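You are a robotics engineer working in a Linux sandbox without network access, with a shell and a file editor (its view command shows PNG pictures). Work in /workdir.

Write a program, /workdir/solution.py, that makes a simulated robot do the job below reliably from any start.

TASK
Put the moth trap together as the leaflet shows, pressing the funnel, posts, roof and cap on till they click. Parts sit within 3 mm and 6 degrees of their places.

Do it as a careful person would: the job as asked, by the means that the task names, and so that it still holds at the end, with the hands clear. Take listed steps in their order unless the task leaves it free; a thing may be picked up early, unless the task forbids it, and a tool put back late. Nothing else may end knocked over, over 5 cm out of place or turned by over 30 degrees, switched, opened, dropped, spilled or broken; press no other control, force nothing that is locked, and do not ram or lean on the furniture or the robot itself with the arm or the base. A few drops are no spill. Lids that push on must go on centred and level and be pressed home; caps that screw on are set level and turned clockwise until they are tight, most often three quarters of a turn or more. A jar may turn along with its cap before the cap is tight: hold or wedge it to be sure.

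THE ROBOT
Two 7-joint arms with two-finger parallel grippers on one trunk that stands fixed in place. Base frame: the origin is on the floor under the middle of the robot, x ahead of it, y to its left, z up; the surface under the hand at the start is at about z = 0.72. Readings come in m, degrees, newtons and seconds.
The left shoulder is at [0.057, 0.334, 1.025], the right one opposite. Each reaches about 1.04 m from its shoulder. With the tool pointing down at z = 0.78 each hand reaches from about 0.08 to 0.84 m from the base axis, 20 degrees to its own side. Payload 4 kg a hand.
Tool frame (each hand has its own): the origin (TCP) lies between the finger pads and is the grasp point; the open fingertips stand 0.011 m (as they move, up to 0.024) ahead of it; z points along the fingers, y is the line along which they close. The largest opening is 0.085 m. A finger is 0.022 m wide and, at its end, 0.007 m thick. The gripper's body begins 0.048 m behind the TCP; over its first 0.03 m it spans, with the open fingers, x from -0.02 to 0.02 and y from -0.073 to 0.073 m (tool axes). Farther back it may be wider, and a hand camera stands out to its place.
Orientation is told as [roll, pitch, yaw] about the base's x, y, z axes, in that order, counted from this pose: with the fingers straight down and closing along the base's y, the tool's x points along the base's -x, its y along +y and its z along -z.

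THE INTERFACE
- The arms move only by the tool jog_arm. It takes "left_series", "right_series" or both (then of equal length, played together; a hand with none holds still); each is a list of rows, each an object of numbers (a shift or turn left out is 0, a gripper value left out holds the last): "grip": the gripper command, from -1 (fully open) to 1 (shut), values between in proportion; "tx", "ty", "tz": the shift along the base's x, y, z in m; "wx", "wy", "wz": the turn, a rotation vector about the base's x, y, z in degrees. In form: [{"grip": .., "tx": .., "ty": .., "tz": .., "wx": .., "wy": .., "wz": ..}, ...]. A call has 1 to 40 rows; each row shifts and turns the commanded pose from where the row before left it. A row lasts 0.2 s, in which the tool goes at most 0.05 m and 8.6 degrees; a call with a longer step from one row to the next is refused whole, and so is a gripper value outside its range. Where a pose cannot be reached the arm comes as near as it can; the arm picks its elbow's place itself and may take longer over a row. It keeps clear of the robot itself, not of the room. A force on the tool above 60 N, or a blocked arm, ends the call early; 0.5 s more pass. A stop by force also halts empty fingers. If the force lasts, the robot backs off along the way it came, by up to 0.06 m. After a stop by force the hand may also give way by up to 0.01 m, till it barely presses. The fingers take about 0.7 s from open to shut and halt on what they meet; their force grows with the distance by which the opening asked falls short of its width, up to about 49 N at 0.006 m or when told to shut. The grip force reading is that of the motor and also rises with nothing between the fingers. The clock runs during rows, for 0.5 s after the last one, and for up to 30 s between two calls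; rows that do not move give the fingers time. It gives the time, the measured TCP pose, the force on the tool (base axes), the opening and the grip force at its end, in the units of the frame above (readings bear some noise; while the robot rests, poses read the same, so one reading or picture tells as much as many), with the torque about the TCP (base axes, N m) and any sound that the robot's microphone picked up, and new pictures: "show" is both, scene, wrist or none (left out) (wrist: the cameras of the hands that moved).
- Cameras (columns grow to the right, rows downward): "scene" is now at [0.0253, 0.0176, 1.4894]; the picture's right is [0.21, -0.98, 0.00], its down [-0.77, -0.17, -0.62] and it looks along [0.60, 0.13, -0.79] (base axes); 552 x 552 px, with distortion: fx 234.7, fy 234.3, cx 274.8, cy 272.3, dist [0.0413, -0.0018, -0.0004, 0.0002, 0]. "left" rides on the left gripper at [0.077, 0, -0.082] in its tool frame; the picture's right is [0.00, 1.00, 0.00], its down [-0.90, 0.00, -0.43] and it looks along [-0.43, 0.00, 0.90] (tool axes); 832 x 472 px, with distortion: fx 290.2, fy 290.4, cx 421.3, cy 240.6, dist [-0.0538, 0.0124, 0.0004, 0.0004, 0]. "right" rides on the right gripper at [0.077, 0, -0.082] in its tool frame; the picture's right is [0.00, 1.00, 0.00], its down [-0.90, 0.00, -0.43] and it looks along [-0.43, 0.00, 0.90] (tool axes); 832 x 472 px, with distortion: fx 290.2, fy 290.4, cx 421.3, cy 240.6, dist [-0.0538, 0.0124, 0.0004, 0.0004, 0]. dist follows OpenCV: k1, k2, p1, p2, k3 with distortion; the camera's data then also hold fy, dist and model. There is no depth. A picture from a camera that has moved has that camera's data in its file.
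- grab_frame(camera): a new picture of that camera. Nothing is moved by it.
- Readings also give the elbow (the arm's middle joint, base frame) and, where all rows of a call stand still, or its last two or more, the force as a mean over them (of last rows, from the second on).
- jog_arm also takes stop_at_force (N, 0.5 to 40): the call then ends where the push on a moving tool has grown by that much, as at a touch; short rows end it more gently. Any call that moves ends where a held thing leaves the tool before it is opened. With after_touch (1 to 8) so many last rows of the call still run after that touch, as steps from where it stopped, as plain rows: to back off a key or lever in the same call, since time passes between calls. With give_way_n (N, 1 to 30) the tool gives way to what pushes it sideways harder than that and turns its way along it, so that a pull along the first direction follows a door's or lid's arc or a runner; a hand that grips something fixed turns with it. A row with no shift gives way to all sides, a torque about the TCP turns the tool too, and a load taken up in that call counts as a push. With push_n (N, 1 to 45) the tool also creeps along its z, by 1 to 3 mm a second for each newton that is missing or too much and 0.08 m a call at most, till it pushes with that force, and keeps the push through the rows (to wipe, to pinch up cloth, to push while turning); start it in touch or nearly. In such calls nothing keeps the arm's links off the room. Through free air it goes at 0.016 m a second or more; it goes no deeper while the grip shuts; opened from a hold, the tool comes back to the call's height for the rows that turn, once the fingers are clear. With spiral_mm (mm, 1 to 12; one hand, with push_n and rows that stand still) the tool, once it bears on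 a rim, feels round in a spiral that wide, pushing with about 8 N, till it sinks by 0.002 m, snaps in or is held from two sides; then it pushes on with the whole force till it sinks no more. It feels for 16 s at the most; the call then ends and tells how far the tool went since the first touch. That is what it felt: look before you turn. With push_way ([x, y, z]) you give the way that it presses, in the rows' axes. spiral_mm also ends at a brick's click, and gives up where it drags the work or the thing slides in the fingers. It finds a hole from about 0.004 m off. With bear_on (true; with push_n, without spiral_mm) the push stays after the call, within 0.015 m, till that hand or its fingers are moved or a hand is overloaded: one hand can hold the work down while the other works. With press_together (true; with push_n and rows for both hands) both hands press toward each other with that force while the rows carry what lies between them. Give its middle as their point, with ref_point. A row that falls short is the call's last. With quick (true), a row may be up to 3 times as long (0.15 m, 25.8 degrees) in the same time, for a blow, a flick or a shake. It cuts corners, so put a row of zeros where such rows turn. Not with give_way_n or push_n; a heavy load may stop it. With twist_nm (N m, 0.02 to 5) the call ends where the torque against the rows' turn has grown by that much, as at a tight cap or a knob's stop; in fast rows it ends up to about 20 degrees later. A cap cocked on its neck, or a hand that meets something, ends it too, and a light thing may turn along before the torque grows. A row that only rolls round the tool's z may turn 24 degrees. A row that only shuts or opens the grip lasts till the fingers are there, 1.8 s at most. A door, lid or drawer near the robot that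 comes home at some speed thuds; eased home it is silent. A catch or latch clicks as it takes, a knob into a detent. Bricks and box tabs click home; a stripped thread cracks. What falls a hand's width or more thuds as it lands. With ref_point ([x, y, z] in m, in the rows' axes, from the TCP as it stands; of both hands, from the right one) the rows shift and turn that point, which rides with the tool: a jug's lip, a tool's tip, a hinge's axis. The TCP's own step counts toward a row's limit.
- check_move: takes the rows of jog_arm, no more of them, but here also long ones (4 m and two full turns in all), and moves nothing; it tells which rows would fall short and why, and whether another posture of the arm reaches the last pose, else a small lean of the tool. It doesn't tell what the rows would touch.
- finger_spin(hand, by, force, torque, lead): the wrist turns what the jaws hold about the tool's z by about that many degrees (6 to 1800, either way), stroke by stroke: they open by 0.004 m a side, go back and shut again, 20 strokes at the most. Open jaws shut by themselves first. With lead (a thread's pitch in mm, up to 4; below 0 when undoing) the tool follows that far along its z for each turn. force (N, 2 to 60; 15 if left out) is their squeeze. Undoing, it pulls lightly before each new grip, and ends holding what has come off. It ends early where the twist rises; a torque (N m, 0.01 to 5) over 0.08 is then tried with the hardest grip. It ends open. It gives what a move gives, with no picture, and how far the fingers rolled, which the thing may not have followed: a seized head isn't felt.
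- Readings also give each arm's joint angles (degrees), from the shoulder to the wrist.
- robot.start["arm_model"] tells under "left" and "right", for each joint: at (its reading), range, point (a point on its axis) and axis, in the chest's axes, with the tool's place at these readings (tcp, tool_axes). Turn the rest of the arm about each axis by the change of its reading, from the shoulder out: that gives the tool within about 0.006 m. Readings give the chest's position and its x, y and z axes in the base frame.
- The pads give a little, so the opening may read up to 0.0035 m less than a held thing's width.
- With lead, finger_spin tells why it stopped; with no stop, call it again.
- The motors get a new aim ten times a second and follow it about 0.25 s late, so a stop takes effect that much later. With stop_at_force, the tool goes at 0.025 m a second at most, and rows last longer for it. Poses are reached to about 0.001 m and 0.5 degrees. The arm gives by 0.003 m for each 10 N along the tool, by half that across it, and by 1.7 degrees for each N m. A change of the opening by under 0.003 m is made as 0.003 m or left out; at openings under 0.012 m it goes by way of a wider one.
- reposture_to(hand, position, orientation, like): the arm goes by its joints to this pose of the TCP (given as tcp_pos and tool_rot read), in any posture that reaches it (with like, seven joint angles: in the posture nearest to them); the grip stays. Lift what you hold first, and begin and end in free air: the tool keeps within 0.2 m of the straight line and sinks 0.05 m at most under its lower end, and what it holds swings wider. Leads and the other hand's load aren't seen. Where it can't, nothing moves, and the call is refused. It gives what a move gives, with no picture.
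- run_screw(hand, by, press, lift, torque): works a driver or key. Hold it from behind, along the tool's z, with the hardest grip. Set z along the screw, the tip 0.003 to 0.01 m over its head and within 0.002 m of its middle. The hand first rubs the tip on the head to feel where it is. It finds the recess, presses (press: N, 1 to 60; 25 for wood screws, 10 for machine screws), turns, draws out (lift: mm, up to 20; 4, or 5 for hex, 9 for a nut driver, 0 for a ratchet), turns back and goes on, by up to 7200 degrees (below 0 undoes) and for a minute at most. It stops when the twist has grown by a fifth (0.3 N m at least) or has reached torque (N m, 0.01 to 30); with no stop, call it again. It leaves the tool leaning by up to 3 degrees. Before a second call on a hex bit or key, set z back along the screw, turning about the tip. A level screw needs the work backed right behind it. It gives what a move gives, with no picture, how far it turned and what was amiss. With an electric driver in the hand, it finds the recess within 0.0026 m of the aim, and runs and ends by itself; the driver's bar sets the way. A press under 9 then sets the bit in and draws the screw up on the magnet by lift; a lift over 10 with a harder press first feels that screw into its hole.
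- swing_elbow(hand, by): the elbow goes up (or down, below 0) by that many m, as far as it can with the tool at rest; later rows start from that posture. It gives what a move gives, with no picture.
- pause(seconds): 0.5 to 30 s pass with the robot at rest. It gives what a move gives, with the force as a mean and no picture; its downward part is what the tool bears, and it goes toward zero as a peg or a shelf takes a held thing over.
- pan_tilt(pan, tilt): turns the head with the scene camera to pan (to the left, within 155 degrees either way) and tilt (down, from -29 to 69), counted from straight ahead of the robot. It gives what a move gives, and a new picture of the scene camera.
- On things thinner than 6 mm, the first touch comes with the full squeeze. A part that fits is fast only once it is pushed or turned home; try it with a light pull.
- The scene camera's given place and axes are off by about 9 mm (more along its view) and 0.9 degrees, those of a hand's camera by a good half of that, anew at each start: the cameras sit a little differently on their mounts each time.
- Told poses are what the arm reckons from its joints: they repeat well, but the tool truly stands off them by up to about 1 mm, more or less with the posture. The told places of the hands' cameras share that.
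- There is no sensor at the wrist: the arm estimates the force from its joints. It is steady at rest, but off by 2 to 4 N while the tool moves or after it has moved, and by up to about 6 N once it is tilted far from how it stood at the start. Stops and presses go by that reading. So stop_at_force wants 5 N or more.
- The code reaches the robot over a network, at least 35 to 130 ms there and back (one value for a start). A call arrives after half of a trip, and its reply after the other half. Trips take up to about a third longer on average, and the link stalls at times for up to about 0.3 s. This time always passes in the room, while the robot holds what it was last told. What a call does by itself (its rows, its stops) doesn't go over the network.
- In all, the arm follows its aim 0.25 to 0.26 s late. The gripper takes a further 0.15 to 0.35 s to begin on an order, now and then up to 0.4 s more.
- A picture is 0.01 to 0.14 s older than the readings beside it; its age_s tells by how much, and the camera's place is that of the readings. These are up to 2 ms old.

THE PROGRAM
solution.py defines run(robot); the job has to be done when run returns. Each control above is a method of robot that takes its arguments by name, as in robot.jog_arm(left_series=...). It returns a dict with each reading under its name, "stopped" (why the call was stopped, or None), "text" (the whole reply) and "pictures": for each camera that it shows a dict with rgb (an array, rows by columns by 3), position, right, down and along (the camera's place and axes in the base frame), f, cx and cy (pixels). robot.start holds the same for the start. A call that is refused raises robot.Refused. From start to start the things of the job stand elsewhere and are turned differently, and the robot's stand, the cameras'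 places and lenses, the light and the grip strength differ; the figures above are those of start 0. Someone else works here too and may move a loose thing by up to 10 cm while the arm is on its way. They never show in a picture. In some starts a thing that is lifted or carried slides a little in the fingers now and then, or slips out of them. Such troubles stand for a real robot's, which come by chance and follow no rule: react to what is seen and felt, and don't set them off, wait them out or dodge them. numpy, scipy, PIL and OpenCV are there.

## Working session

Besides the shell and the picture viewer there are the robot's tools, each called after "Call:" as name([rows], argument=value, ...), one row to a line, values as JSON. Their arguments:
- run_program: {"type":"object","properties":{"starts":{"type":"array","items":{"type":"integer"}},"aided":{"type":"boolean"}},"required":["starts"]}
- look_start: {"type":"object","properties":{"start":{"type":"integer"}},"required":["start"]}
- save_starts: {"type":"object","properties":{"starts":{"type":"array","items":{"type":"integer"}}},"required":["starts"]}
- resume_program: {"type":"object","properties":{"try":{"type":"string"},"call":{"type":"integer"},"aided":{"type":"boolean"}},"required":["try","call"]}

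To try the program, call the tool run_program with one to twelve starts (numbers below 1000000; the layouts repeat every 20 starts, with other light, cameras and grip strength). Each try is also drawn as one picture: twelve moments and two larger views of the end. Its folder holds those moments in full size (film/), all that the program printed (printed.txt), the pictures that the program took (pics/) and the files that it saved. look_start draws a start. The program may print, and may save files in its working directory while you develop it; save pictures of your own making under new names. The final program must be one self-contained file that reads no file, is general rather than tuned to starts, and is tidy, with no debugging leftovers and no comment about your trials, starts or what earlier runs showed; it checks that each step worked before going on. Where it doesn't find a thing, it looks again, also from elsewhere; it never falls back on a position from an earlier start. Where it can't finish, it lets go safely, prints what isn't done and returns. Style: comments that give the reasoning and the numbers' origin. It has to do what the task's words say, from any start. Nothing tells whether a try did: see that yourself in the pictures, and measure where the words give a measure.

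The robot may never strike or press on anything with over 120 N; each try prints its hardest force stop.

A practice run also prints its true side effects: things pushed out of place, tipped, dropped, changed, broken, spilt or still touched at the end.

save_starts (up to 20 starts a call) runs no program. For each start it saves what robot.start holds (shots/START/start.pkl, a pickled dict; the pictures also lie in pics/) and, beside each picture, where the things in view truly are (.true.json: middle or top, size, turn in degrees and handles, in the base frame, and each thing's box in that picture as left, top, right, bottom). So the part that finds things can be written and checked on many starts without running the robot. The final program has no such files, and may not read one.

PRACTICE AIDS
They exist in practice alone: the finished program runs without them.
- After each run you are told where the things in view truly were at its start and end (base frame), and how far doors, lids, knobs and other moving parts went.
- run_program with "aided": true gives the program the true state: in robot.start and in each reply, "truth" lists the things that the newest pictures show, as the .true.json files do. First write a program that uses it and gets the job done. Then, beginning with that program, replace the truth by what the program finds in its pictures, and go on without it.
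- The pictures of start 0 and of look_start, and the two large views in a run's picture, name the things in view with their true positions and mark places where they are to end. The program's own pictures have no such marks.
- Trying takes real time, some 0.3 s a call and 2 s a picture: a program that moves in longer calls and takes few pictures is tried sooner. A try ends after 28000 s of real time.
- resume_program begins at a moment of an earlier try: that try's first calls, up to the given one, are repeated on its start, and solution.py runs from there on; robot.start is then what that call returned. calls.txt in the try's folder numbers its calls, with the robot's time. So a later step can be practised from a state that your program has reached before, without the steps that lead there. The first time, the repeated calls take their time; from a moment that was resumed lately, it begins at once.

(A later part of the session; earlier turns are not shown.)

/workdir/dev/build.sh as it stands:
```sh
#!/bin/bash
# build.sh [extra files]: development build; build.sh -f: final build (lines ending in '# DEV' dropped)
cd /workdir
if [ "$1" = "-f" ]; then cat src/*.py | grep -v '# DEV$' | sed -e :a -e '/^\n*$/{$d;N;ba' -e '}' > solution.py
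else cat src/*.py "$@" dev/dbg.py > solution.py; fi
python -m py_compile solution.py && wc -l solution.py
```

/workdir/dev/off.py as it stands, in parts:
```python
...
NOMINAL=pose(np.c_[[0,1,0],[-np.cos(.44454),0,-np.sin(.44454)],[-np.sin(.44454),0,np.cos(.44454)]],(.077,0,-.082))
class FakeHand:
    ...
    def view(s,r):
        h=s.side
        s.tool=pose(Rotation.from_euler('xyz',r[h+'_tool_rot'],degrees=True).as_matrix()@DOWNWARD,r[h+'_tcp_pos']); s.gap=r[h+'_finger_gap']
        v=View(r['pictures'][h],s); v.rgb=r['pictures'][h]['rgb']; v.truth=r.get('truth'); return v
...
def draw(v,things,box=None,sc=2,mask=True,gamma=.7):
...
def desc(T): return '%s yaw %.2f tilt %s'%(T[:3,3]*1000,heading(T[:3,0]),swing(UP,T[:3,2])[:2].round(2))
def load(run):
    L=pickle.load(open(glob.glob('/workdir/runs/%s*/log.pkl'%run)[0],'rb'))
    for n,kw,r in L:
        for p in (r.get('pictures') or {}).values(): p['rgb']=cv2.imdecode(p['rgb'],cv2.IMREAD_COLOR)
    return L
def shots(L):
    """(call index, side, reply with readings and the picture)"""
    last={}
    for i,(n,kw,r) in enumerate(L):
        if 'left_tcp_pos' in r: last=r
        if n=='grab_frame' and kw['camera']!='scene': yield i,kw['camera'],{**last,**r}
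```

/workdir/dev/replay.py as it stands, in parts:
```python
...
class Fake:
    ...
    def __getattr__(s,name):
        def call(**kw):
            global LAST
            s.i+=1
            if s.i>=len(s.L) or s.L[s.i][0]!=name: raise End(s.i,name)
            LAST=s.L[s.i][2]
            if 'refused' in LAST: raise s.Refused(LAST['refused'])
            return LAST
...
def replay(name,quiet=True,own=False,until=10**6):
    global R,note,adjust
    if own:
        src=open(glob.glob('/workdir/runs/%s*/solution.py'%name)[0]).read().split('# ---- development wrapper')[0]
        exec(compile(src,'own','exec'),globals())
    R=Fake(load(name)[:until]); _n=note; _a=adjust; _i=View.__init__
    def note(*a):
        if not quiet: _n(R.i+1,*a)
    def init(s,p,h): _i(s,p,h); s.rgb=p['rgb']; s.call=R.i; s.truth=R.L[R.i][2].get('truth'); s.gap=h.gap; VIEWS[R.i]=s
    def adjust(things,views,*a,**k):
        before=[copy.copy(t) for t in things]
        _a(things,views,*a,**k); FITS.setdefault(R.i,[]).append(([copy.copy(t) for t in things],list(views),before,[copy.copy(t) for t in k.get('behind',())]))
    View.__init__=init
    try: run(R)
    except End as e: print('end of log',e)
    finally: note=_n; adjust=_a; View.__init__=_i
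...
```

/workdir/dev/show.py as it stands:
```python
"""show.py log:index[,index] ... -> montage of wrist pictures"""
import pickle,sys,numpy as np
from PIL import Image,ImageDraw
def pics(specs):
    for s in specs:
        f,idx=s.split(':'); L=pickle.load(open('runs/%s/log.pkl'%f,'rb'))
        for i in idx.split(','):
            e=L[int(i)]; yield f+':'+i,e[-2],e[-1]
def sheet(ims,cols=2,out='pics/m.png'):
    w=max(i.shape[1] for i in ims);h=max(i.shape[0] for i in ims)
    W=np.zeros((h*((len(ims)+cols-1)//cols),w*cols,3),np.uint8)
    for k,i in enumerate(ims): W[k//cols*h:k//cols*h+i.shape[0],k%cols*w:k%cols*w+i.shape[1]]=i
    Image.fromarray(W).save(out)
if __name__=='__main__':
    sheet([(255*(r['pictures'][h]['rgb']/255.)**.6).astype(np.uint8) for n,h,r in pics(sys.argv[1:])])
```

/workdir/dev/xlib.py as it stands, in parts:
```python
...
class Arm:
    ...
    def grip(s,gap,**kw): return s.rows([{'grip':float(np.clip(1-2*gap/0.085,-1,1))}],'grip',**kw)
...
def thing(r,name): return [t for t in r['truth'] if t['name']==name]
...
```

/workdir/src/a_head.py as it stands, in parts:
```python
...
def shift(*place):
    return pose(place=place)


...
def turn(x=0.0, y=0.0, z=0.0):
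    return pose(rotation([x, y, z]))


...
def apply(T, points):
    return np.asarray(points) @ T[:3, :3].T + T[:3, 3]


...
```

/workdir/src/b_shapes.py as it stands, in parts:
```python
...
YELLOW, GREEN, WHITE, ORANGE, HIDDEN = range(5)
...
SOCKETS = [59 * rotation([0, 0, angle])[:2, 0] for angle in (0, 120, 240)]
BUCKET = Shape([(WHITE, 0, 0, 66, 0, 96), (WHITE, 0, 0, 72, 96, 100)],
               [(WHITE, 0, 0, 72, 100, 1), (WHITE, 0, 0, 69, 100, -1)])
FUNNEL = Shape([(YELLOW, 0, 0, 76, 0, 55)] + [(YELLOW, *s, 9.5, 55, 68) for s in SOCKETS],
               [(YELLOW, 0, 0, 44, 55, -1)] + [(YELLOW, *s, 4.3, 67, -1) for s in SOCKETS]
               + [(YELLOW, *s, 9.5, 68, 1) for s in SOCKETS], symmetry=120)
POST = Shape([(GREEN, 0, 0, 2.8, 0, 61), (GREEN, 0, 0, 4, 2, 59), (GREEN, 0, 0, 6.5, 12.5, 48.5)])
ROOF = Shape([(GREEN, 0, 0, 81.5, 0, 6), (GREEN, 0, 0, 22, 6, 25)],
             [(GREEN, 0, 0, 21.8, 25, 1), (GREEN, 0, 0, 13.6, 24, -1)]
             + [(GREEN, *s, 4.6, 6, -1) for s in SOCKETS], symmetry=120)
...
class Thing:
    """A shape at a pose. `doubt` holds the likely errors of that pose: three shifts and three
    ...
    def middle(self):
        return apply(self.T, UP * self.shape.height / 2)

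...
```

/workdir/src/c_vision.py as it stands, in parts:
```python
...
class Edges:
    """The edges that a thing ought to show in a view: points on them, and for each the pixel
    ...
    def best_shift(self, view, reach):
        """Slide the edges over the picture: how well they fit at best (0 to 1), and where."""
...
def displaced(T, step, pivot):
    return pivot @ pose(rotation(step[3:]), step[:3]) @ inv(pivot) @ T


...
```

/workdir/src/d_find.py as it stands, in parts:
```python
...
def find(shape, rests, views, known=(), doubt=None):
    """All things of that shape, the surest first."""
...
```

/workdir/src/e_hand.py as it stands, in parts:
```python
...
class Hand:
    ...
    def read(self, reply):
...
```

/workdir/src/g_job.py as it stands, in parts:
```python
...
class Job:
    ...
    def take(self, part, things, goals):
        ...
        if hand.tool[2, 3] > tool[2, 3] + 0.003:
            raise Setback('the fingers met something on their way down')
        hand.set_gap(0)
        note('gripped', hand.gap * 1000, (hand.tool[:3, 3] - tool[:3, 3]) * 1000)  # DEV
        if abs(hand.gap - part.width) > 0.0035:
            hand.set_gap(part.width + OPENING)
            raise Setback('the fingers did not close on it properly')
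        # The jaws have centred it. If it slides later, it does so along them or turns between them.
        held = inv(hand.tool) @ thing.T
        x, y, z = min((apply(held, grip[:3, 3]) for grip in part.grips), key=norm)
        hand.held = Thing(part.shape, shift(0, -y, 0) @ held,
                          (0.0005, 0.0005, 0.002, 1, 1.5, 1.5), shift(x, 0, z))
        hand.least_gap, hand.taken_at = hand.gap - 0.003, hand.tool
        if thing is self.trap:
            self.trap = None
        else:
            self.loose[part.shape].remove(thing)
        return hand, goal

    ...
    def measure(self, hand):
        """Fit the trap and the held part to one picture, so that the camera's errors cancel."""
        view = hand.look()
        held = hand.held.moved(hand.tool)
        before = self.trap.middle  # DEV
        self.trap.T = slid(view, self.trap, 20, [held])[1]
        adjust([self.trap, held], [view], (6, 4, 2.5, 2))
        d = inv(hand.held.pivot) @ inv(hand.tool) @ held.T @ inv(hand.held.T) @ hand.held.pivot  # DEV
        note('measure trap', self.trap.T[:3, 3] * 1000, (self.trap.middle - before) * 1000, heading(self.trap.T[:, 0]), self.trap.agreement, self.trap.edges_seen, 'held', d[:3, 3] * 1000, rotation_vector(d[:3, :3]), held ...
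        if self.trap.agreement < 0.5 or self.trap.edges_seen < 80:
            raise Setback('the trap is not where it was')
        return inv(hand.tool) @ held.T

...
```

View /workdir/pics/m.png

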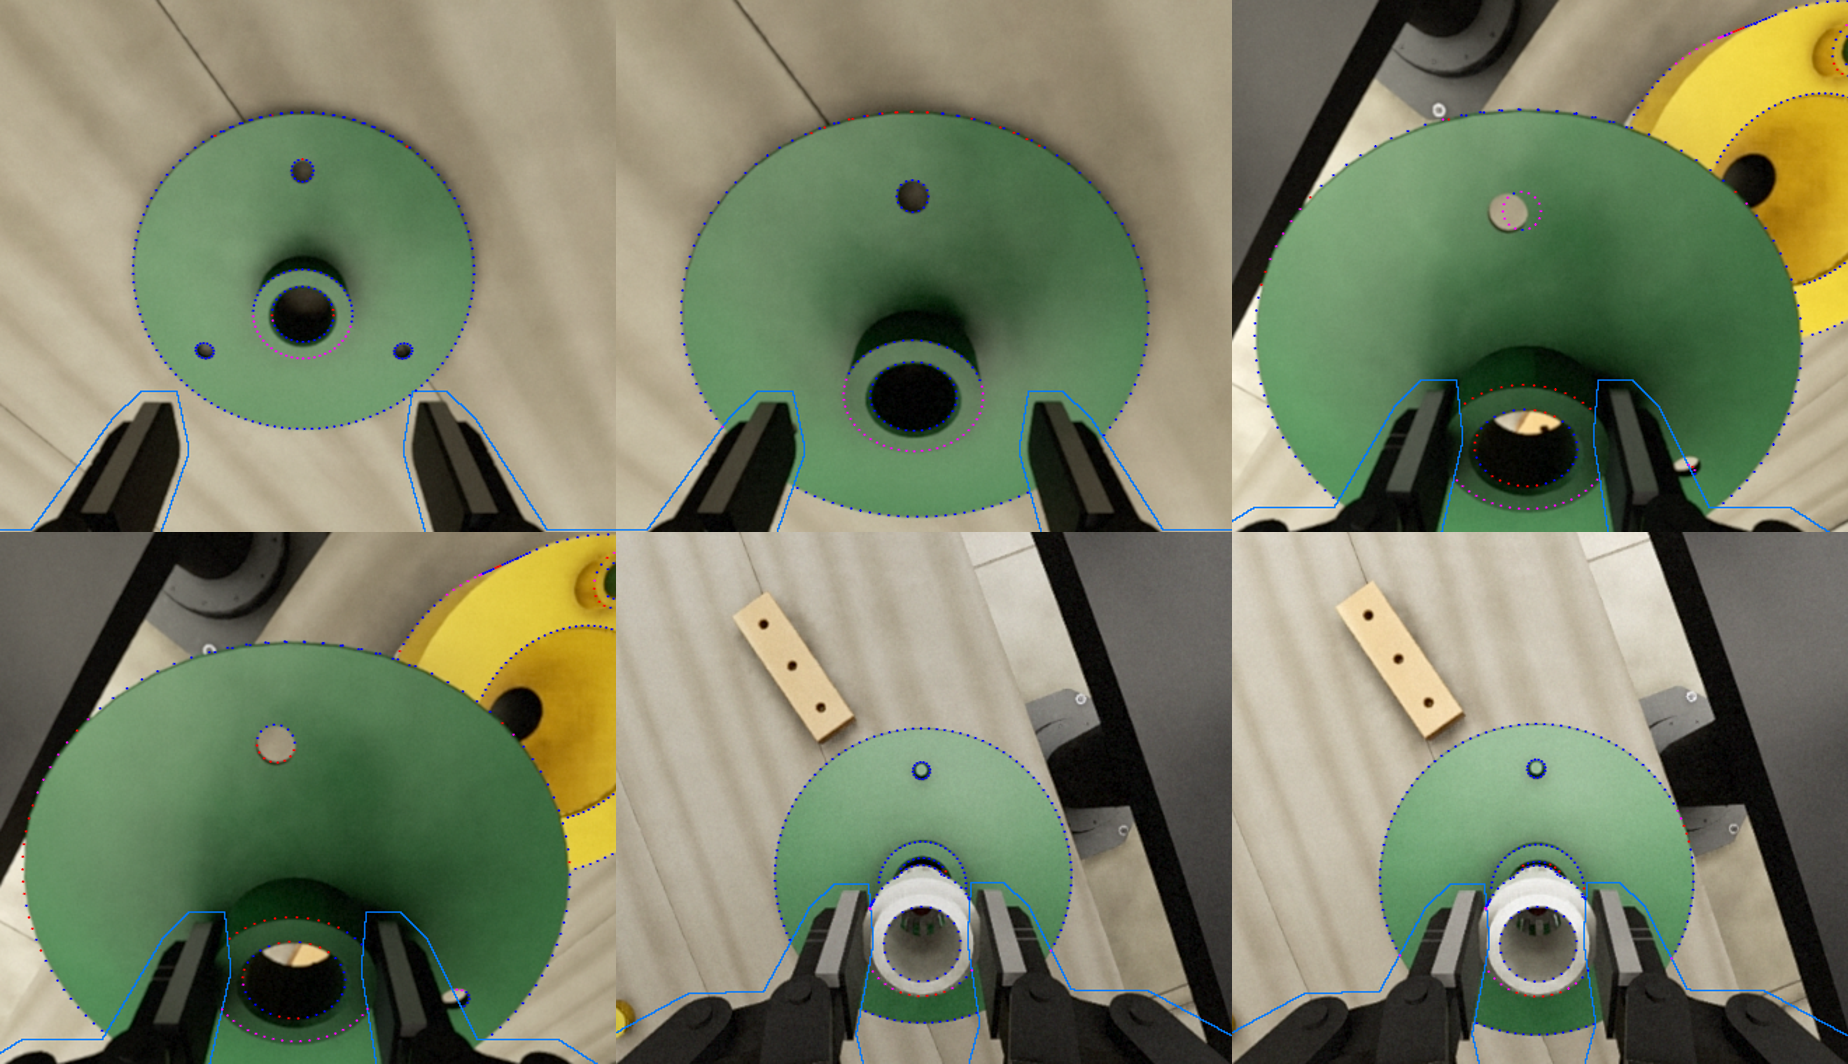

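```bash
cd /workdir && python dev/replay.py 015 -q -w 55,188,96,98
```

```text
end of log (190, 'jog_arm')
```

View /workdir/pics/m.png

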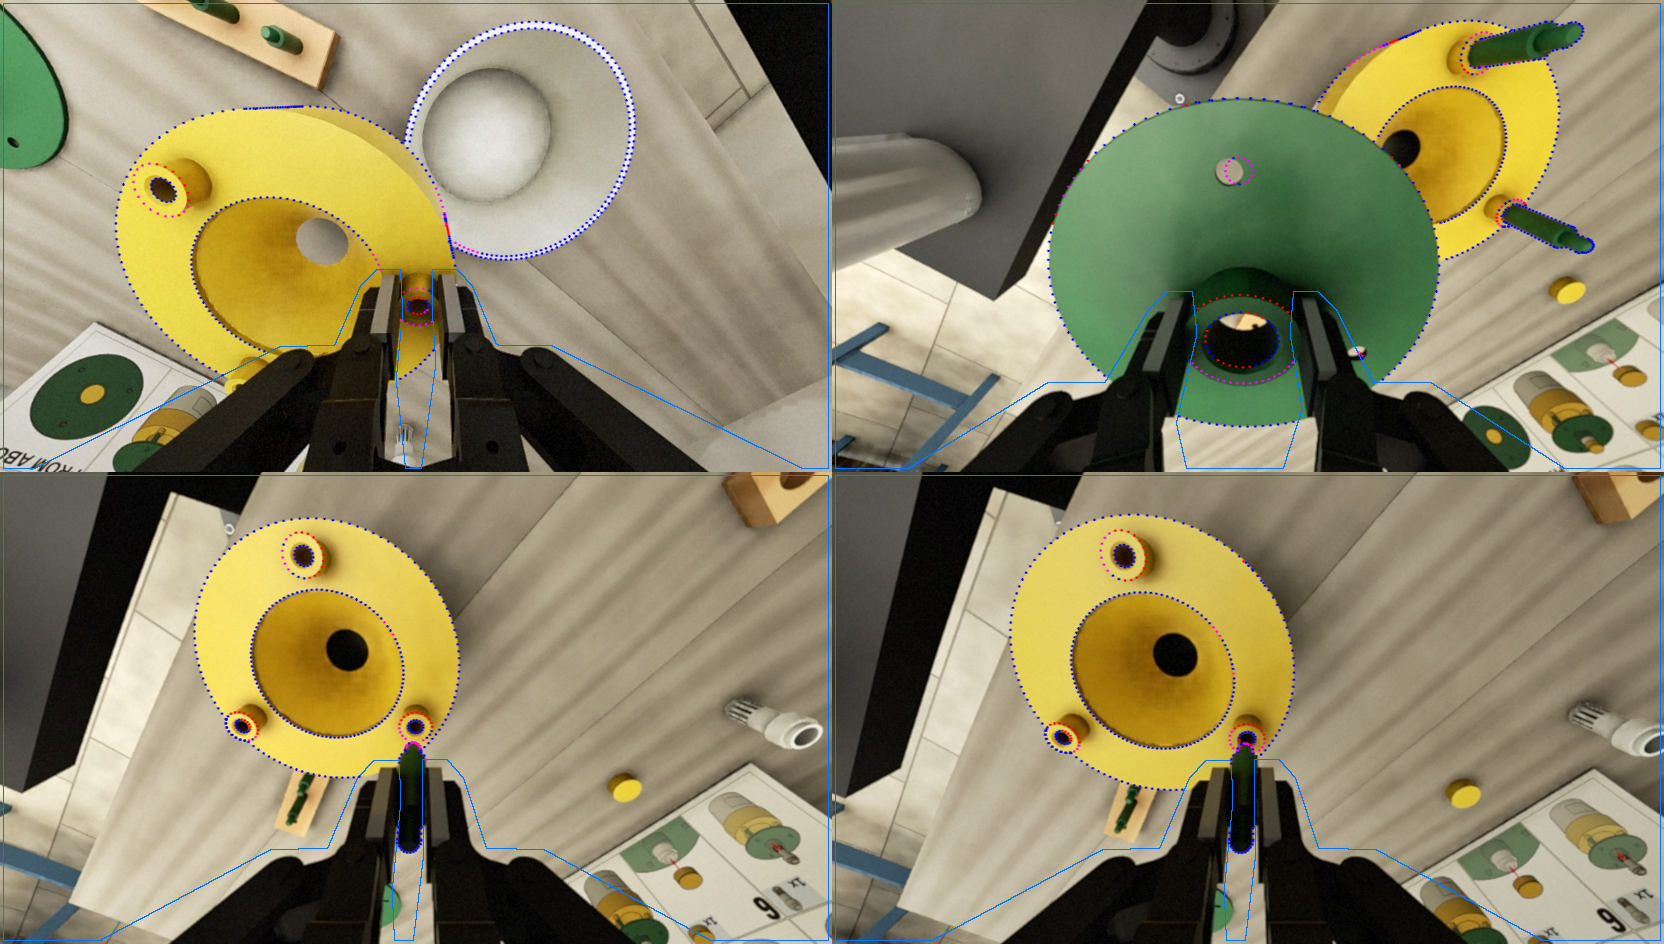

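```bash
cd /workdir && python - <<'EOF'
def sub(path,a,b,n=1):
    s=open(path).read(); assert s.count(a)>=1,(path,a); open(path,'w').write(s.replace(a,b,n))
sub('src/b_shapes.py',"+ [(YELLOW, *s, 9.5, 68, 1) for s in SOCKETS]","+ [(YELLOW, *s, 9, 68.3, 1) for s in SOCKETS]")
sub('src/b_shapes.py',"[(YELLOW, *s, 9.5, 55, 68) for s in SOCKETS]","[(YELLOW, *s, 9.3, 55, 68.3) for s in SOCKETS]")
s=open('src/c_vision.py').read().rstrip('\n')
s+='''


def turned_in_jaws(view, held):
    """Round grips are really many-sided, and the jaws turn them until they bear on two flats."""
    def score(T):
        return Edges(view, Thing(held.shape, T)).best_shift(view, 1)[0]

    turns = sorted(range(-9, 10), key=abs) if held.shape.symmetry else [0]
    return max((displaced(held.T, (0, 0, 0, 0, 0, yaw), held.pivot) for yaw in turns), key=score)

'''
open('src/c_vision.py','w').write(s)
p='src/g_job.py'
sub(p,'''        held = inv(hand.tool) @ thing.T
        x, y, z = min((apply(held, grip[:3, 3]) for grip in part.grips), key=norm)
        hand.held = Thing(part.shape, shift(0, -y, 0) @ held,
                          (0.0005, 0.0005, 0.002, 1, 1.5, 1.5), shift(x, 0, z))
''','''        held = inv(hand.tool) @ thing.T
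        x, y, z = min((apply(held, grip[:3, 3]) for grip in part.grips), key=norm)
        pivot = shift(x, 0, z) @ turn(y=np.degrees(np.arctan2(-held[0, 2], -held[2, 2])))
        hand.held = Thing(part.shape, shift(0, -y, 0) @ held, (0.0005, 0.0005, 0.002, 1, 1.5, 1.5), pivot)
''')
sub(p,'''        before = self.trap.middle  # DEV
        self.trap.T''','''        before = self.trap.middle  # DEV
        held.T = turned_in_jaws(view, held)
        self.trap.T''')
EOF
dev/build.sh && python dev/replay.py 015 2>&1 | grep measure | cut -c1-170
```

```text
1271 solution.py
```

```bash
cd /workdir && python dev/replay.py 015 2>&1 | tail -5 | cut -c1-170
```

```text
46 follow [609.33  66.97 754.1 ] [-0.19  0.01 -0.37] 0.99 370
48 follow [609.16  66.94 753.96] [-0.17 -0.03 -0.15] 0.98 672
Withdrawing: the left arm did not get where it was sent (None)
Not fitted: funnel, post 1, post 2, post 3, roof, lure cage, cap
end of log (53, 'jog_arm')
```

```bash
cd /workdir && python - <<'EOF'
def sub(path,a,b,n=1):
    s=open(path).read(); assert s.count(a)>=1,(path,a); open(path,'w').write(s.replace(a,b,n))
sub('dev/replay.py','''            s.i+=1
            if s.i>=len''','''            fix=lambda kw: any(k.endswith('series') and len(v)==1 and 'tx' in v[0] for k,v in kw.items())
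            nxt=lambda: s.i+1<len(s.L) and fix(s.L[s.i+1][1])
            if fix(kw) and not nxt(): return LAST
            while not fix(kw) and nxt(): s.i+=1
            s.i+=1
            if s.i>=len''')
sub('dev/replay.py',"    except End as e: print('end of log',e)","    except End as e: print('end of log',e.__context__ or e)")
EOF
python dev/replay.py 015 2>&1 | grep -E 'measure|end of' | cut -c1-170
```

```text
56 measure trap [399.75  -0.32 720.06] [0.09 0.41 0.06] 40.0 0.97 191 held [ 0.18  0.35 -0.02] [-0.05  0.04 -0.51] 0.83 222
97 measure trap [400.36  -0.29 719.98] [ 0.25  0.79 -0.02] 9.5 0.95 308 held [-0.12  0.02 -0.21] [ 0.21  0.22 -0.  ] 0.73 35
99 measure trap [400.36  -0.45 719.65] [-0.05 -0.14 -0.35] 9.47 0.91 294 held [-0.15  0.01 -0.45] [ 0.13 -0.46  0.  ] 0.74 34
128 measure trap [398.85  -0.46 720.33] [-0.33 -0.13  0.33] 9.94 0.91 243 held [-0.16  0.17 -0.05] [-0.27  0.16  0.  ] 0.73 37
130 measure trap [399.23  -0.45 720.22] [0.21 0.02 0.22] 10.13 0.87 215 held [-0.25  0.1  -0.27] [ 0.04 -1.27  0.01] 0.76 34
160 measure trap [397.29  -0.58 719.91] [-0.59  0.14 -0.09] 10.13 0.88 352 held [-0.04 -0.01 -0.6 ] [ 0.07  0.15 -0.  ] 0.72 36
162 measure trap [397.69  -0.68 719.98] [ 0.24 -0.03 -0.02] 10.1 0.87 338 held [-0.08 -0.   -0.59] [ 0.05  0.04 -0.  ] 0.65 33
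189 measure trap [397.6   -0.56 719.96] [ 0.04  0.24 -0.04] 9.41 0.88 282 held [ 0.44 -0.07  0.56] [ 0.13 -0.37 -3.7 ] 0.72 143
200 measure trap [397.51  -1.03 719.91] [-0.1  -0.36 -0.09] 9.8 0.91 294 held [ 0.46 -0.07  0.52] [ 0.15 -0.45 -3.69] 0.72 143
231 measure trap [398.1   -1.13 720.28] [ 0.6  -0.98  0.28] 10.15 0.99 147 held [ 0.06  0.41 -0.55] [ 0.9  -0.12  0.  ] 0.83 57
233 measure trap [398.19  -1.3  720.26] [ 0.08 -0.16  0.26] 9.98 0.94 135 held [ 0.09  0.43 -0.87] [ 0.89 -0.26  0.  ] 0.83 57
257 measure trap [398.05  -1.48 719.96] [ 0.28  0.1  -0.04] 10.11 0.84 113 held [-0.04  0.4   0.7 ] [ 0.05 -0.92  0.  ] 1.0 46
259 measure trap [398.01  -1.27 719.9 ] [-0.03  0.2  -0.1 ] 10.02 0.85 111 held [-0.05  0.37  0.69] [ 0.16 -0.69  0.01] 1.0 46
```

Call:
run_program(starts=[40,43,44,45,46,47,48,49], aided=true)

```text
start 40: the program ran to its end; ended at 402 s after 263 calls; force stops 0; side effects: none; picture: runs/016_start40/film.png
truly, at the start (base frame, m): trap bucket middle [0.66, 0.1, 0.77], turned -90.0 degrees; lure cage middle [0.678, 0.452, 0.756], turned -112.0 degrees; trap funnel middle [0.523, 0.3, 0.754], turned -62.0 degrees; trap post middle [0.522, -0.111, 0.758], turned -73.0 degrees; trap post middle [0.536, -0.159, 0.758], turned -73.0 degrees; trap post middle [0.551, -0.207, 0.758], turned -73.0 degrees; trap roof middle [0.742, -0.116, 0.733], turned 173.0 degrees; cage cap middle [0.59, 0.568, 0.728], turned 16.0 degrees; post rack middle [0.536, -0.159, 0.73], turned -73.0 degrees; cage stand middle [0.59, 0.48, 0.733], turned -90.0 degrees
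truly, at the end (base frame, m): trap bucket middle [0.432, 0.043, 0.77], turned -87.0 degrees; lure cage middle [0.431, 0.042, 0.924], turned -163.0 degrees; trap funnel middle [0.432, 0.043, 0.845], turned -134.0 degrees; trap post middle [0.375, 0.027, 0.897], turned -27.0 degrees; trap post middle [0.474, 0.002, 0.897], turned -42.0 degrees; trap post middle [0.446, 0.1, 0.897], turned -43.0 degrees; trap roof middle [0.432, 0.043, 0.928], turned -134.0 degrees; cage cap middle [0.431, 0.042, 0.962], turned -42.0 degrees; cage stand middle [0.59, 0.48, 0.733], turned -90.0 degrees
The moth trap is put together.
calls 264 cpu 27

start 43: the program ran to its end; ended at 411 s after 313 calls; force stops 0; side effects: none; picture: runs/016_start43/film.png
truly, at the start (base frame, m): trap bucket middle [0.428, -0.123, 0.77], turned 108.0 degrees; lure cage middle [0.664, -0.001, 0.756], turned 171.0 degrees; trap funnel middle [0.567, 0.153, 0.754], turned 93.0 degrees; trap post middle [0.43, -0.298, 0.758], turned -74.0 degrees; trap post middle [0.444, -0.347, 0.758], turned -74.0 degrees; trap post middle [0.457, -0.395, 0.758], turned -74.0 degrees; trap roof middle [0.676, -0.326, 0.733], turned -90.0 degrees; cage cap middle [0.425, 0.016, 0.728], turned -180.0 degrees; post rack middle [0.444, -0.347, 0.73], turned -74.0 degrees; cage stand middle [0.54, 0.28, 0.733], turned -90.0 degrees
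truly, at the end (base frame, m): trap bucket middle [0.43, -0.12, 0.77], turned 108.0 degrees; lure cage middle [0.429, -0.12, 0.924], turned 127.0 degrees; trap funnel middle [0.43, -0.12, 0.845], turned 45.0 degrees; trap post middle [0.414, -0.177, 0.897], turned -74.0 degrees; trap post middle [0.388, -0.078, 0.897], turned -45.0 degrees; trap post middle [0.487, -0.105, 0.897], turned -30.0 degrees; trap roof middle [0.43, -0.12, 0.928], turned -76.0 degrees; cage cap middle [0.429, -0.12, 0.962], turned -161.0 degrees; post rack middle [0.444, -0.347, 0.73], turned -74.0 degrees; cage stand middle [0.54, 0.28, 0.733], turned -90.0 degrees
The moth trap is put together.
calls 314 cpu 29

start 44: the program ran to its end; ended at 840 s after 522 calls; force stops 0; side effects: none; picture: runs/016_start44/film.png
truly, at the start (base frame, m): trap bucket middle [0.693, 0.06, 0.77], turned -173.0 degrees; lure cage middle [0.772, 0.485, 0.756], turned -168.0 degrees; trap funnel middle [0.688, 0.257, 0.754], turned 3.0 degrees; trap post middle [0.647, -0.085, 0.758], turned -106.0 degrees; trap post middle [0.634, -0.133, 0.758], turned -106.0 degrees; trap post middle [0.621, -0.181, 0.758], turned -106.0 degrees; trap roof middle [0.879, -0.245, 0.733], turned 6.0 degrees; cage cap middle [0.585, 0.451, 0.728], turned -155.0 degrees; post rack middle [0.634, -0.133, 0.73], turned -106.0 degrees
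truly, at the end (base frame, m): trap bucket middle [0.476, 0.002, 0.77], turned -177.0 degrees; lure cage middle [0.772, 0.485, 0.756], turned -168.0 degrees; trap funnel middle [0.476, 0.002, 0.845], turned -74.0 degrees; trap post middle [0.433, 0.043, 0.897], turned -89.0 degrees; trap post middle [0.533, 0.018, 0.897], turned -89.0 degrees; trap post middle [0.462, -0.055, 0.897], turned -30.0 degrees; trap roof middle [0.879, -0.245, 0.733], turned 6.0 degrees; cage cap middle [0.585, 0.451, 0.728], turned -155.0 degrees
post 1: it does not sit in its place
post 3: no hand can get at it
post 3: it did not click
post 3: it did not click
post 3: it did not click
post 3: it did not click
post 3: it did not click
post 3: it did not click
Not fitted: post 3, roof, lure cage, cap
calls 523 cpu 78

start 45: the program ran to its end; ended at 581 s after 310 calls; force stops 0; side effects: none; picture: runs/016_start45/film.png
truly, at the start (base frame, m): trap bucket middle [0.586, -0.123, 0.77], turned 94.0 degrees; lure cage middle [0.734, 0.29, 0.756], turned -145.0 degrees; trap funnel middle [0.586, 0.128, 0.754], turned -88.0 degrees; trap post middle [0.416, -0.172, 0.758], turned -112.0 degrees; trap post middle [0.397, -0.218, 0.758], turned -112.0 degrees; trap post middle [0.379, -0.265, 0.758], turned -112.0 degrees; trap roof middle [0.643, -0.424, 0.733], turned -172.0 degrees; cage cap middle [0.368, -0.013, 0.728], turned -2.0 degrees; cage stand middle [0.54, 0.28, 0.733], turned -90.0 degrees; post rack middle [0.397, -0.218, 0.73], turned -112.0 degrees; leaflet middle [0.909, -0.025, 0.853], turned -94.0 degrees
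truly, at the end (base frame, m): trap bucket middle [0.586, -0.123, 0.77], turned 94.0 degrees; lure cage middle [0.734, 0.29, 0.756], turned -145.0 degrees; trap funnel middle [0.586, 0.128, 0.754], turned -88.0 degrees; trap post middle [0.416, -0.172, 0.758], turned -112.0 degrees; trap post middle [0.397, -0.218, 0.758], turned -112.0 degrees; trap post middle [0.379, -0.265, 0.758], turned -112.0 degrees; trap roof middle [0.643, -0.424, 0.733], turned -172.0 degrees; cage cap middle [0.368, -0.013, 0.728], turned -2.0 degrees; post rack middle [0.397, -0.218, 0.73], turned -112.0 degrees; cage stand middle [0.54, 0.28, 0.733], turned -90.0 degrees
bucket: the large parts were not seen well enough
bucket: the large parts were not seen well enough
bucket: the large parts were not seen well enough
bucket: the large parts were not seen well enough
bucket: the large parts were not seen well enough
bucket: the large parts were not seen well enough
bucket: the large parts were not seen well enough
funnel: the large parts were not seen well enough
funnel: the large parts were not seen well enough
funnel: the large parts were not seen well enough
funnel: the large parts were not seen well enough
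funnel: the large parts were not seen well enough
funnel: the large parts were not seen well enough
funnel: the large parts were not seen well enough
Not fitted: funnel, post 1, post 2, post 3, roof, lure cage, cap
calls 311 cpu 37

start 46: the program ran to its end; ended at 648 s after 335 calls; force stops 0; side effects: none; picture: runs/016_start46/film.png
truly, at the start (base frame, m): trap bucket middle [0.499, 0.044, 0.77], turned 96.0 degrees; lure cage middle [0.647, 0.3, 0.756], turned -156.0 degrees; trap funnel middle [0.424, 0.302, 0.754], turned 163.0 degrees; trap post middle [0.58, -0.086, 0.758], turned -85.0 degrees; trap post middle [0.584, -0.136, 0.758], turned -85.0 degrees; trap post middle [0.589, -0.186, 0.758], turned -85.0 degrees; trap roof middle [0.842, -0.191, 0.733], turned 177.0 degrees; cage cap middle [0.721, 0.388, 0.728], turned -26.0 degrees; post rack middle [0.584, -0.136, 0.73], turned -85.0 degrees; cage stand middle [0.54, 0.48, 0.733], turned -90.0 degrees
truly, at the end (base frame, m): trap bucket middle [0.499, 0.045, 0.77], turned 95.0 degrees; lure cage middle [0.647, 0.3, 0.756], turned -156.0 degrees; trap funnel middle [0.499, 0.045, 0.845], turned 120.0 degrees; trap post middle [0.499, 0.104, 0.897], turned -26.0 degrees; trap post middle [0.45, -0.137, 0.727], turned -15.0 degrees; trap post middle [0.55, 0.015, 0.897], turned -73.0 degrees; trap roof middle [0.842, -0.191, 0.733], turned 177.0 degrees; cage cap middle [0.721, 0.388, 0.728], turned -26.0 degrees; cage stand middle [0.54, 0.48, 0.733], turned -90.0 degrees
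bucket: the large parts were not seen well enough
post 2: it slipped out of the fingers
post 3: no hand can get at it
post 3: no hand can get at it
post 3: no hand can get at it
post 3: no hand can get at it
post 3: no hand can get at it
post 3: no hand can get at it
post 3: no hand can get at it
Not fitted: post 3, roof, lure cage, cap
calls 336 cpu 117

start 47: the program ran to its end; ended at 395 s after 261 calls; force stops 0; side effects: none; picture: runs/016_start47/film.png
truly, at the start (base frame, m): trap bucket middle [0.722, 0.054, 0.77], turned 145.0 degrees; lure cage middle [0.74, 0.303, 0.756], turned 128.0 degrees; trap funnel middle [0.445, 0.075, 0.754], turned 50.0 degrees; trap post middle [0.633, -0.3, 0.758], turned -79.0 degrees; trap post middle [0.643, -0.349, 0.758], turned -79.0 degrees; trap post middle [0.653, -0.398, 0.758], turned -79.0 degrees; trap roof middle [0.873, -0.393, 0.733], turned -7.0 degrees; cage cap middle [0.538, 0.317, 0.728], turned -130.0 degrees; cage stand middle [0.64, 0.33, 0.733], turned -90.0 degrees; post rack middle [0.643, -0.349, 0.73], turned -79.0 degrees
truly, at the end (base frame, m): trap bucket middle [0.378, -0.122, 0.77], turned 123.0 degrees; lure cage middle [0.378, -0.122, 0.924], turned 34.0 degrees; trap funnel middle [0.378, -0.122, 0.845], turned 40.0 degrees; trap post middle [0.437, -0.112, 0.897], turned -54.0 degrees; trap post middle [0.341, -0.077, 0.897], turned -39.0 degrees; trap post middle [0.358, -0.177, 0.897], turned -53.0 degrees; trap roof middle [0.378, -0.122, 0.928], turned 40.0 degrees; cage cap middle [0.378, -0.122, 0.962], turned -151.0 degrees
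The moth trap is put together.
calls 262 cpu 24

start 48: the program ran to its end; ended at 590 s after 384 calls; force stops 0; side effects: none; picture: runs/016_start48/film.png
truly, at the start (base frame, m): trap bucket middle [0.606, -0.063, 0.77], turned 14.0 degrees; lure cage middle [0.561, 0.128, 0.756], turned -147.0 degrees; trap funnel middle [0.718, 0.189, 0.754], turned -11.0 degrees; trap post middle [0.605, -0.231, 0.758], turned -94.0 degrees; trap post middle [0.601, -0.281, 0.758], turned -94.0 degrees; trap post middle [0.597, -0.331, 0.758], turned -94.0 degrees; trap roof middle [0.797, -0.309, 0.733], turned -91.0 degrees; cage cap middle [0.558, 0.249, 0.728], turned 143.0 degrees; post rack middle [0.601, -0.281, 0.73], turned -94.0 degrees; cage stand middle [0.64, 0.38, 0.733], turned -90.0 degrees; leaflet middle [0.943, 0.115, 0.853], turned -89.0 degrees
truly, at the end (base frame, m): trap bucket middle [0.456, -0.01, 0.77], turned 18.0 degrees; lure cage middle [0.456, -0.01, 0.924], turned 152.0 degrees; trap funnel middle [0.456, -0.01, 0.845], turned -75.0 degrees; trap post middle [0.441, -0.067, 0.897], turned -78.0 degrees; trap post middle [0.513, 0.006, 0.897], turned -66.0 degrees; trap post middle [0.414, 0.032, 0.897], turned -50.0 degrees; trap roof middle [0.456, -0.01, 0.928], turned 45.0 degrees; cage cap middle [0.456, -0.01, 0.962], turned 114.0 degrees; post rack middle [0.6, -0.281, 0.73], turned -94.0 degrees; cage stand middle [0.64, 0.38, 0.733], turned -90.0 degrees
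post 1: it did not go into its place
post 2: it is not to be seen
The moth trap is put together.
calls 385 cpu 46

start 49: the program ran to its end; ended at 457 s after 291 calls; force stops 0; side effects: none; picture: runs/016_start49/film.png
truly, at the start (base frame, m): trap bucket middle [0.701, 0.124, 0.77], turned 30.0 degrees; lure cage middle [0.521, 0.279, 0.756], turned -170.0 degrees; trap funnel middle [0.736, 0.344, 0.754], turned 10.0 degrees; trap post middle [0.556, -0.079, 0.758], turned -112.0 degrees; trap post middle [0.537, -0.126, 0.758], turned -112.0 degrees; trap post middle [0.518, -0.172, 0.758], turned -112.0 degrees; trap roof middle [0.725, -0.197, 0.733], turned 148.0 degrees; post rack middle [0.537, -0.126, 0.73], turned -112.0 degrees; cage stand middle [0.59, 0.48, 0.733], turned -90.0 degrees
truly, at the end (base frame, m): trap bucket middle [0.429, 0.038, 0.77], turned 7.0 degrees; lure cage middle [0.428, 0.037, 0.924], turned 143.0 degrees; trap funnel middle [0.429, 0.038, 0.845], turned -75.0 degrees; trap post middle [0.486, 0.053, 0.897], turned -84.0 degrees; trap post middle [0.413, -0.019, 0.897], turned -97.0 degrees; trap post middle [0.387, 0.08, 0.897], turned -95.0 degrees; trap roof middle [0.429, 0.038, 0.928], turned 165.0 degrees; cage cap middle [0.428, 0.037, 0.962], turned 120.0 degrees; cage stand middle [0.59, 0.48, 0.733], turned -90.0 degrees
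funnel: the fingers did not close on it properly
The moth trap is put together.
calls 292 cpu 35
```

```bash
cd /workdir && cat > dev/cal.py <<'EOF'
"""cal.py RUN: the first survey's calibration"""
exec(open('/workdir/dev/off.py').read())
L=load(sys.argv[1]); S=list(shots(L))[:8]; ims=[]
for side in ('left','right'):
    h=FakeHand(side); views=[h.view(r) for i,s,r in S if s==side]
    things=[t for shape in (FUNNEL,ROOF,BUCKET) for t in find(shape,[np.eye(4)],views)[:1]]
    print(side,[(t.middle.round(3),round(t.agreement,2)) for t in things])
    adjust(things,views,(12,8,5,3,2,2),mount_of=h)
    print(side,[(t.middle.round(4),round(t.agreement,2)) for t in things], desc(inv(NOMINAL)@h.mount))
    ims+=[draw(v,things,None,1) for v in views]
sheet([ims[int(k)] for k in sys.argv[2].split(',')],2)
EOF
python dev/cal.py 016_start46 0; python dev/cal.py 016_start45 1,2,5,6; grep -v ' press ' runs/016_start44/notes.txt | cut -c1-170 | sed -n '18,75p'
```

```text
left [(array([0.417, 0.303, 0.755]), np.float64(0.94)), (array([ 0.842, -0.198,  0.733]), np.float64(0.96)), (array([0.498, 0.039, 0.772]), np.float64(0.99))]
left [(array([0.4227, 0.3023, 0.754 ]), np.float64(0.95)), (array([ 0.8404, -0.1906,  0.7329]), np.float64(0.93)), (array([0.4978, 0.0443, 0.7699]), np.float64(0.99))] [-0.6086  2.1702  4.9808] yaw -0.24 tilt [-0.25  0.22]
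right [(array([ 0.835, -0.183,  0.734]), np.float64(0.97)), (array([0.489, 0.038, 0.771]), np.float64(1.0))]
right [(array([ 0.8411, -0.1924,  0.7328]), np.float64(0.96)), (array([0.4986, 0.044 , 0.7697]), np.float64(0.99))] [ 7.3831  1.8652 10.1553] yaw 0.89 tilt [0.18 0.16]
left [(array([0.587, 0.133, 0.753]), np.float64(0.95))]
left [(array([0.5853, 0.1264, 0.7539]), np.float64(0.9))] [  1.5586  -3.564  -10.7211] yaw -0.11 tilt [0.31 0.1 ]
right [(array([0.582, 0.136, 0.758]), np.float64(0.91)), (array([ 0.638, -0.42 ,  0.734]), np.float64(0.93)), (array([ 0.581, -0.118,  0.775]), np.float64(1.0))]
right [(array([0.5854, 0.1278, 0.7538]), np.float64(0.98)), (array([ 0.6437, -0.4246,  0.7327]), np.float64(0.92)), (array([ 0.586 , -0.123 ,  0.7702]), np.float64(0.96))] [0.0531 6.0521 7.6694] yaw -0.50 tilt [ 0.35 -0.46]
58 follow [472.3    1.21 800.3 ] [ 1.14 -0.67  0.65] 0.74 240
58 inspect 0.06 0.14 0.74 239 clicked False
61 follow [471.72   0.78 800.35] [-0.58 -0.43  0.05] 0.74 219
71 follow [471.97   0.8  799.29] [ 0.24  0.03 -1.07] 0.73 216
71 inspect 0.07 0.08 0.73 218 clicked True
73 plan post 1 right 1.55 [  0.62  -0.18   0.78 -75.     0.    -0.02   0.  ] [  0.53   0.01   0.92 -52.9   -0.05  -0.01   0.  ]
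76 follow [ 619.42 -179.85  757.85] [-0.63  1.19 -0.98] 0.75 48
78 follow [ 619.19 -179.82  757.43] [-0.23  0.04 -0.42] 0.77 100
85 gripped 12.7 [-0.32 -0.19 -0.69]
87 measure trap [471.64   1.48 716.75] [-0.34  0.8  -3.25] 7.08 0.65 211 held [-0.04 -1.21  0.83] [-0.81 -0.82 -0.02] 0.78 29
89 measure trap [471.96   1.48 716.57] [ 0.17  0.04 -3.43] 6.69 0.67 216 held [-0.04 -1.23  0.86] [-0.79 -0.86 -0.01] 0.68 25
93 down 10.39 [-0.01  0.39 10.39] [-1.2  1.1  1.8]
96 measure trap [471.94   1.25 716.89] [ 0.1  -0.33 -3.11] 3.64 0.66 215 held [-0.04 -1.18  0.84] [-0.59 -0.84 -0.01] 0.73 27
98 measure trap [471.84   1.42 716.7 ] [-0.19  0.08 -3.3 ] 2.59 0.67 213 held [ 0.02 -0.87  0.62] [-0.13 -0.97 -0.01] 0.64 23
104 down -1.79 [ 0.39  0.23 -1.8 ] [-0.7  0.8  5.4]
123 follow [472.41   1.62 820.83] [ 0.7   0.22 -3.17] 0.58 213
123 inspect 0.0 0.14 0.0 0 clicked False
123 SETBACK post 1 it does not sit in its place
145 found trap [473.27   1.38 718.72] 15.8 0.93 next is on False
145 found roof [ 878.05 -244.07  731.95    1.      0.97]
145 found cap [584.24 450.26 728.01   1.     0.94]
145 found lure cage [772.29 485.68 756.04   1.     0.95]
145 found post 1 [647.2  -84.82 757.99   1.     0.93] [ 633.12 -132.86  757.15    1.      0.89] [ 710.79 -106.28  726.51   -0.      0.89] [ 914.23 -306.43  724.29    0.04
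146 plan post 1 right 2.06 [  0.63  -0.13   0.78 -74.98   0.05  -0.08   0.  ] [  0.53   0.02   0.92 -59.2    0.07  -0.14   0.  ]
149 follow [ 632.19 -131.42  757.85] [-0.93  1.44  0.7 ] 0.77 49
151 follow [ 632.   -131.67  757.46] [-0.19 -0.25 -0.39] 0.76 99
158 gripped 12.7 [-0.24  0.85  0.58]
160 measure trap [472.75   1.72 716.7 ] [-0.73  0.28 -3.3 ] 15.87 0.93 310 held [-0.06 -1.17  0.55] [-0.55 -0.68 -0.01] 0.84 31
162 measure trap [472.7    1.83 716.82] [-0.06  0.06 -3.18] 15.81 0.91 298 held [-0.08 -1.16  0.45] [-0.56 -1.15 -0.02] 0.81 30
168 down 0.0 [ 0.26 -0.6   0.  ] [-0.7  0.6  2. ]
178 follow [473.03   1.67 821.04] [ 0.74  0.06 -2.96] 0.92 344
178 inspect 0.44 0.22 1.0 52 clicked True
179 plan post 2 right 2.48 [  0.65  -0.08   0.78 -59.96   0.04  -0.02   0.  ] [  0.43   0.04   0.92 -44.75   0.19  -0.27   0.  ]
182 follow [645.31 -84.1  757.85] [-1.89  0.72 -0.13] 0.79 50
184 follow [645.37 -84.04 757.3 ] [ 0.05  0.06 -0.55] 0.84 108
191 gripped 12.7 [ 0.68 -0.77  0.74]
193 measure trap [472.55   1.59 717.57] [-0.57 -0.46 -2.43] 15.31 0.9 230 held [ 0.05 -0.74  1.  ] [-1.6 -0.3  0. ] 0.69 27
195 measure trap [472.49   2.11 717.43] [-0.    0.45 -2.57] 15.39 0.89 200 held [-0.05 -1.18  0.81] [-0.16 -1.   -0.01] 0.86 31
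198 down 0.21 [-0.12  0.19  0.22] [1.2 1.  1.5]
205 follow [472.97   1.65 821.84] [ 0.51 -0.01 -2.16] 0.79 221
205 inspect 2.19 2.1 0.71 39 clicked True
205 SETBACK post 3 no hand can get at it
227 found trap [474.61   0.87 718.71] 15.06 0.87 next is on False
227 found roof [ 877.57 -244.16  733.25    1.      0.93]
227 found cap [584.39 449.38 728.23   1.     0.93]
227 found lure cage [771.76 484.76 756.14   1.     0.85]
227 found post 3 [ 711.17 -106.58  726.55    0.01    0.9 ] [ 925.6  -191.06  727.84    0.03    0.86]
228 plan post 3 right 24.13 [  0.7   -0.09   0.75 -43.83 -23.73 -24.7    0.  ] [  0.47  -0.07   0.91 -44.92  38.82  38.86  -0.  ]
231 follow [ 712.66 -109.24  722.22] [ 1.5  -2.66 -4.33] 0.99 88
233 follow [ 711.7  -108.47  723.6 ] [-0.96  0.78  1.38] 0.89 143
240 gripped 12.3 [-0.21 -0.62  1.58]
242 measure trap [472.45   1.68 719.22] [-2.08  0.9  -0.78] 14.88 0.9 297 held [-0.17 -0.91  0.61] [-0.6  -0.18  0.01] 0.58 15
244 measure trap [472.84   2.04 719.25] [ 0.28  0.3  -0.75] 14.9 0.91 300 held [-0.09 -0.89  0.55] [-0.82  0.11  0.  ] 0.52 13
250 down -2.05 [-0.13  0.14 -1.94] [0.2 2.4 1.2]
265 follow [472.92   1.37 823.42] [ 0.25 -0.74 -0.58] 0.86 358
265 inspect 1.27 0.97 0.9 38 clicked False
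268 follow [473.49   0.91 821.95] [ 0.56 -0.45 -1.47] 0.87 385
286 follow [473.64   1.4  821.32] [ 0.16  0.49 -0.63] 0.9 399
```

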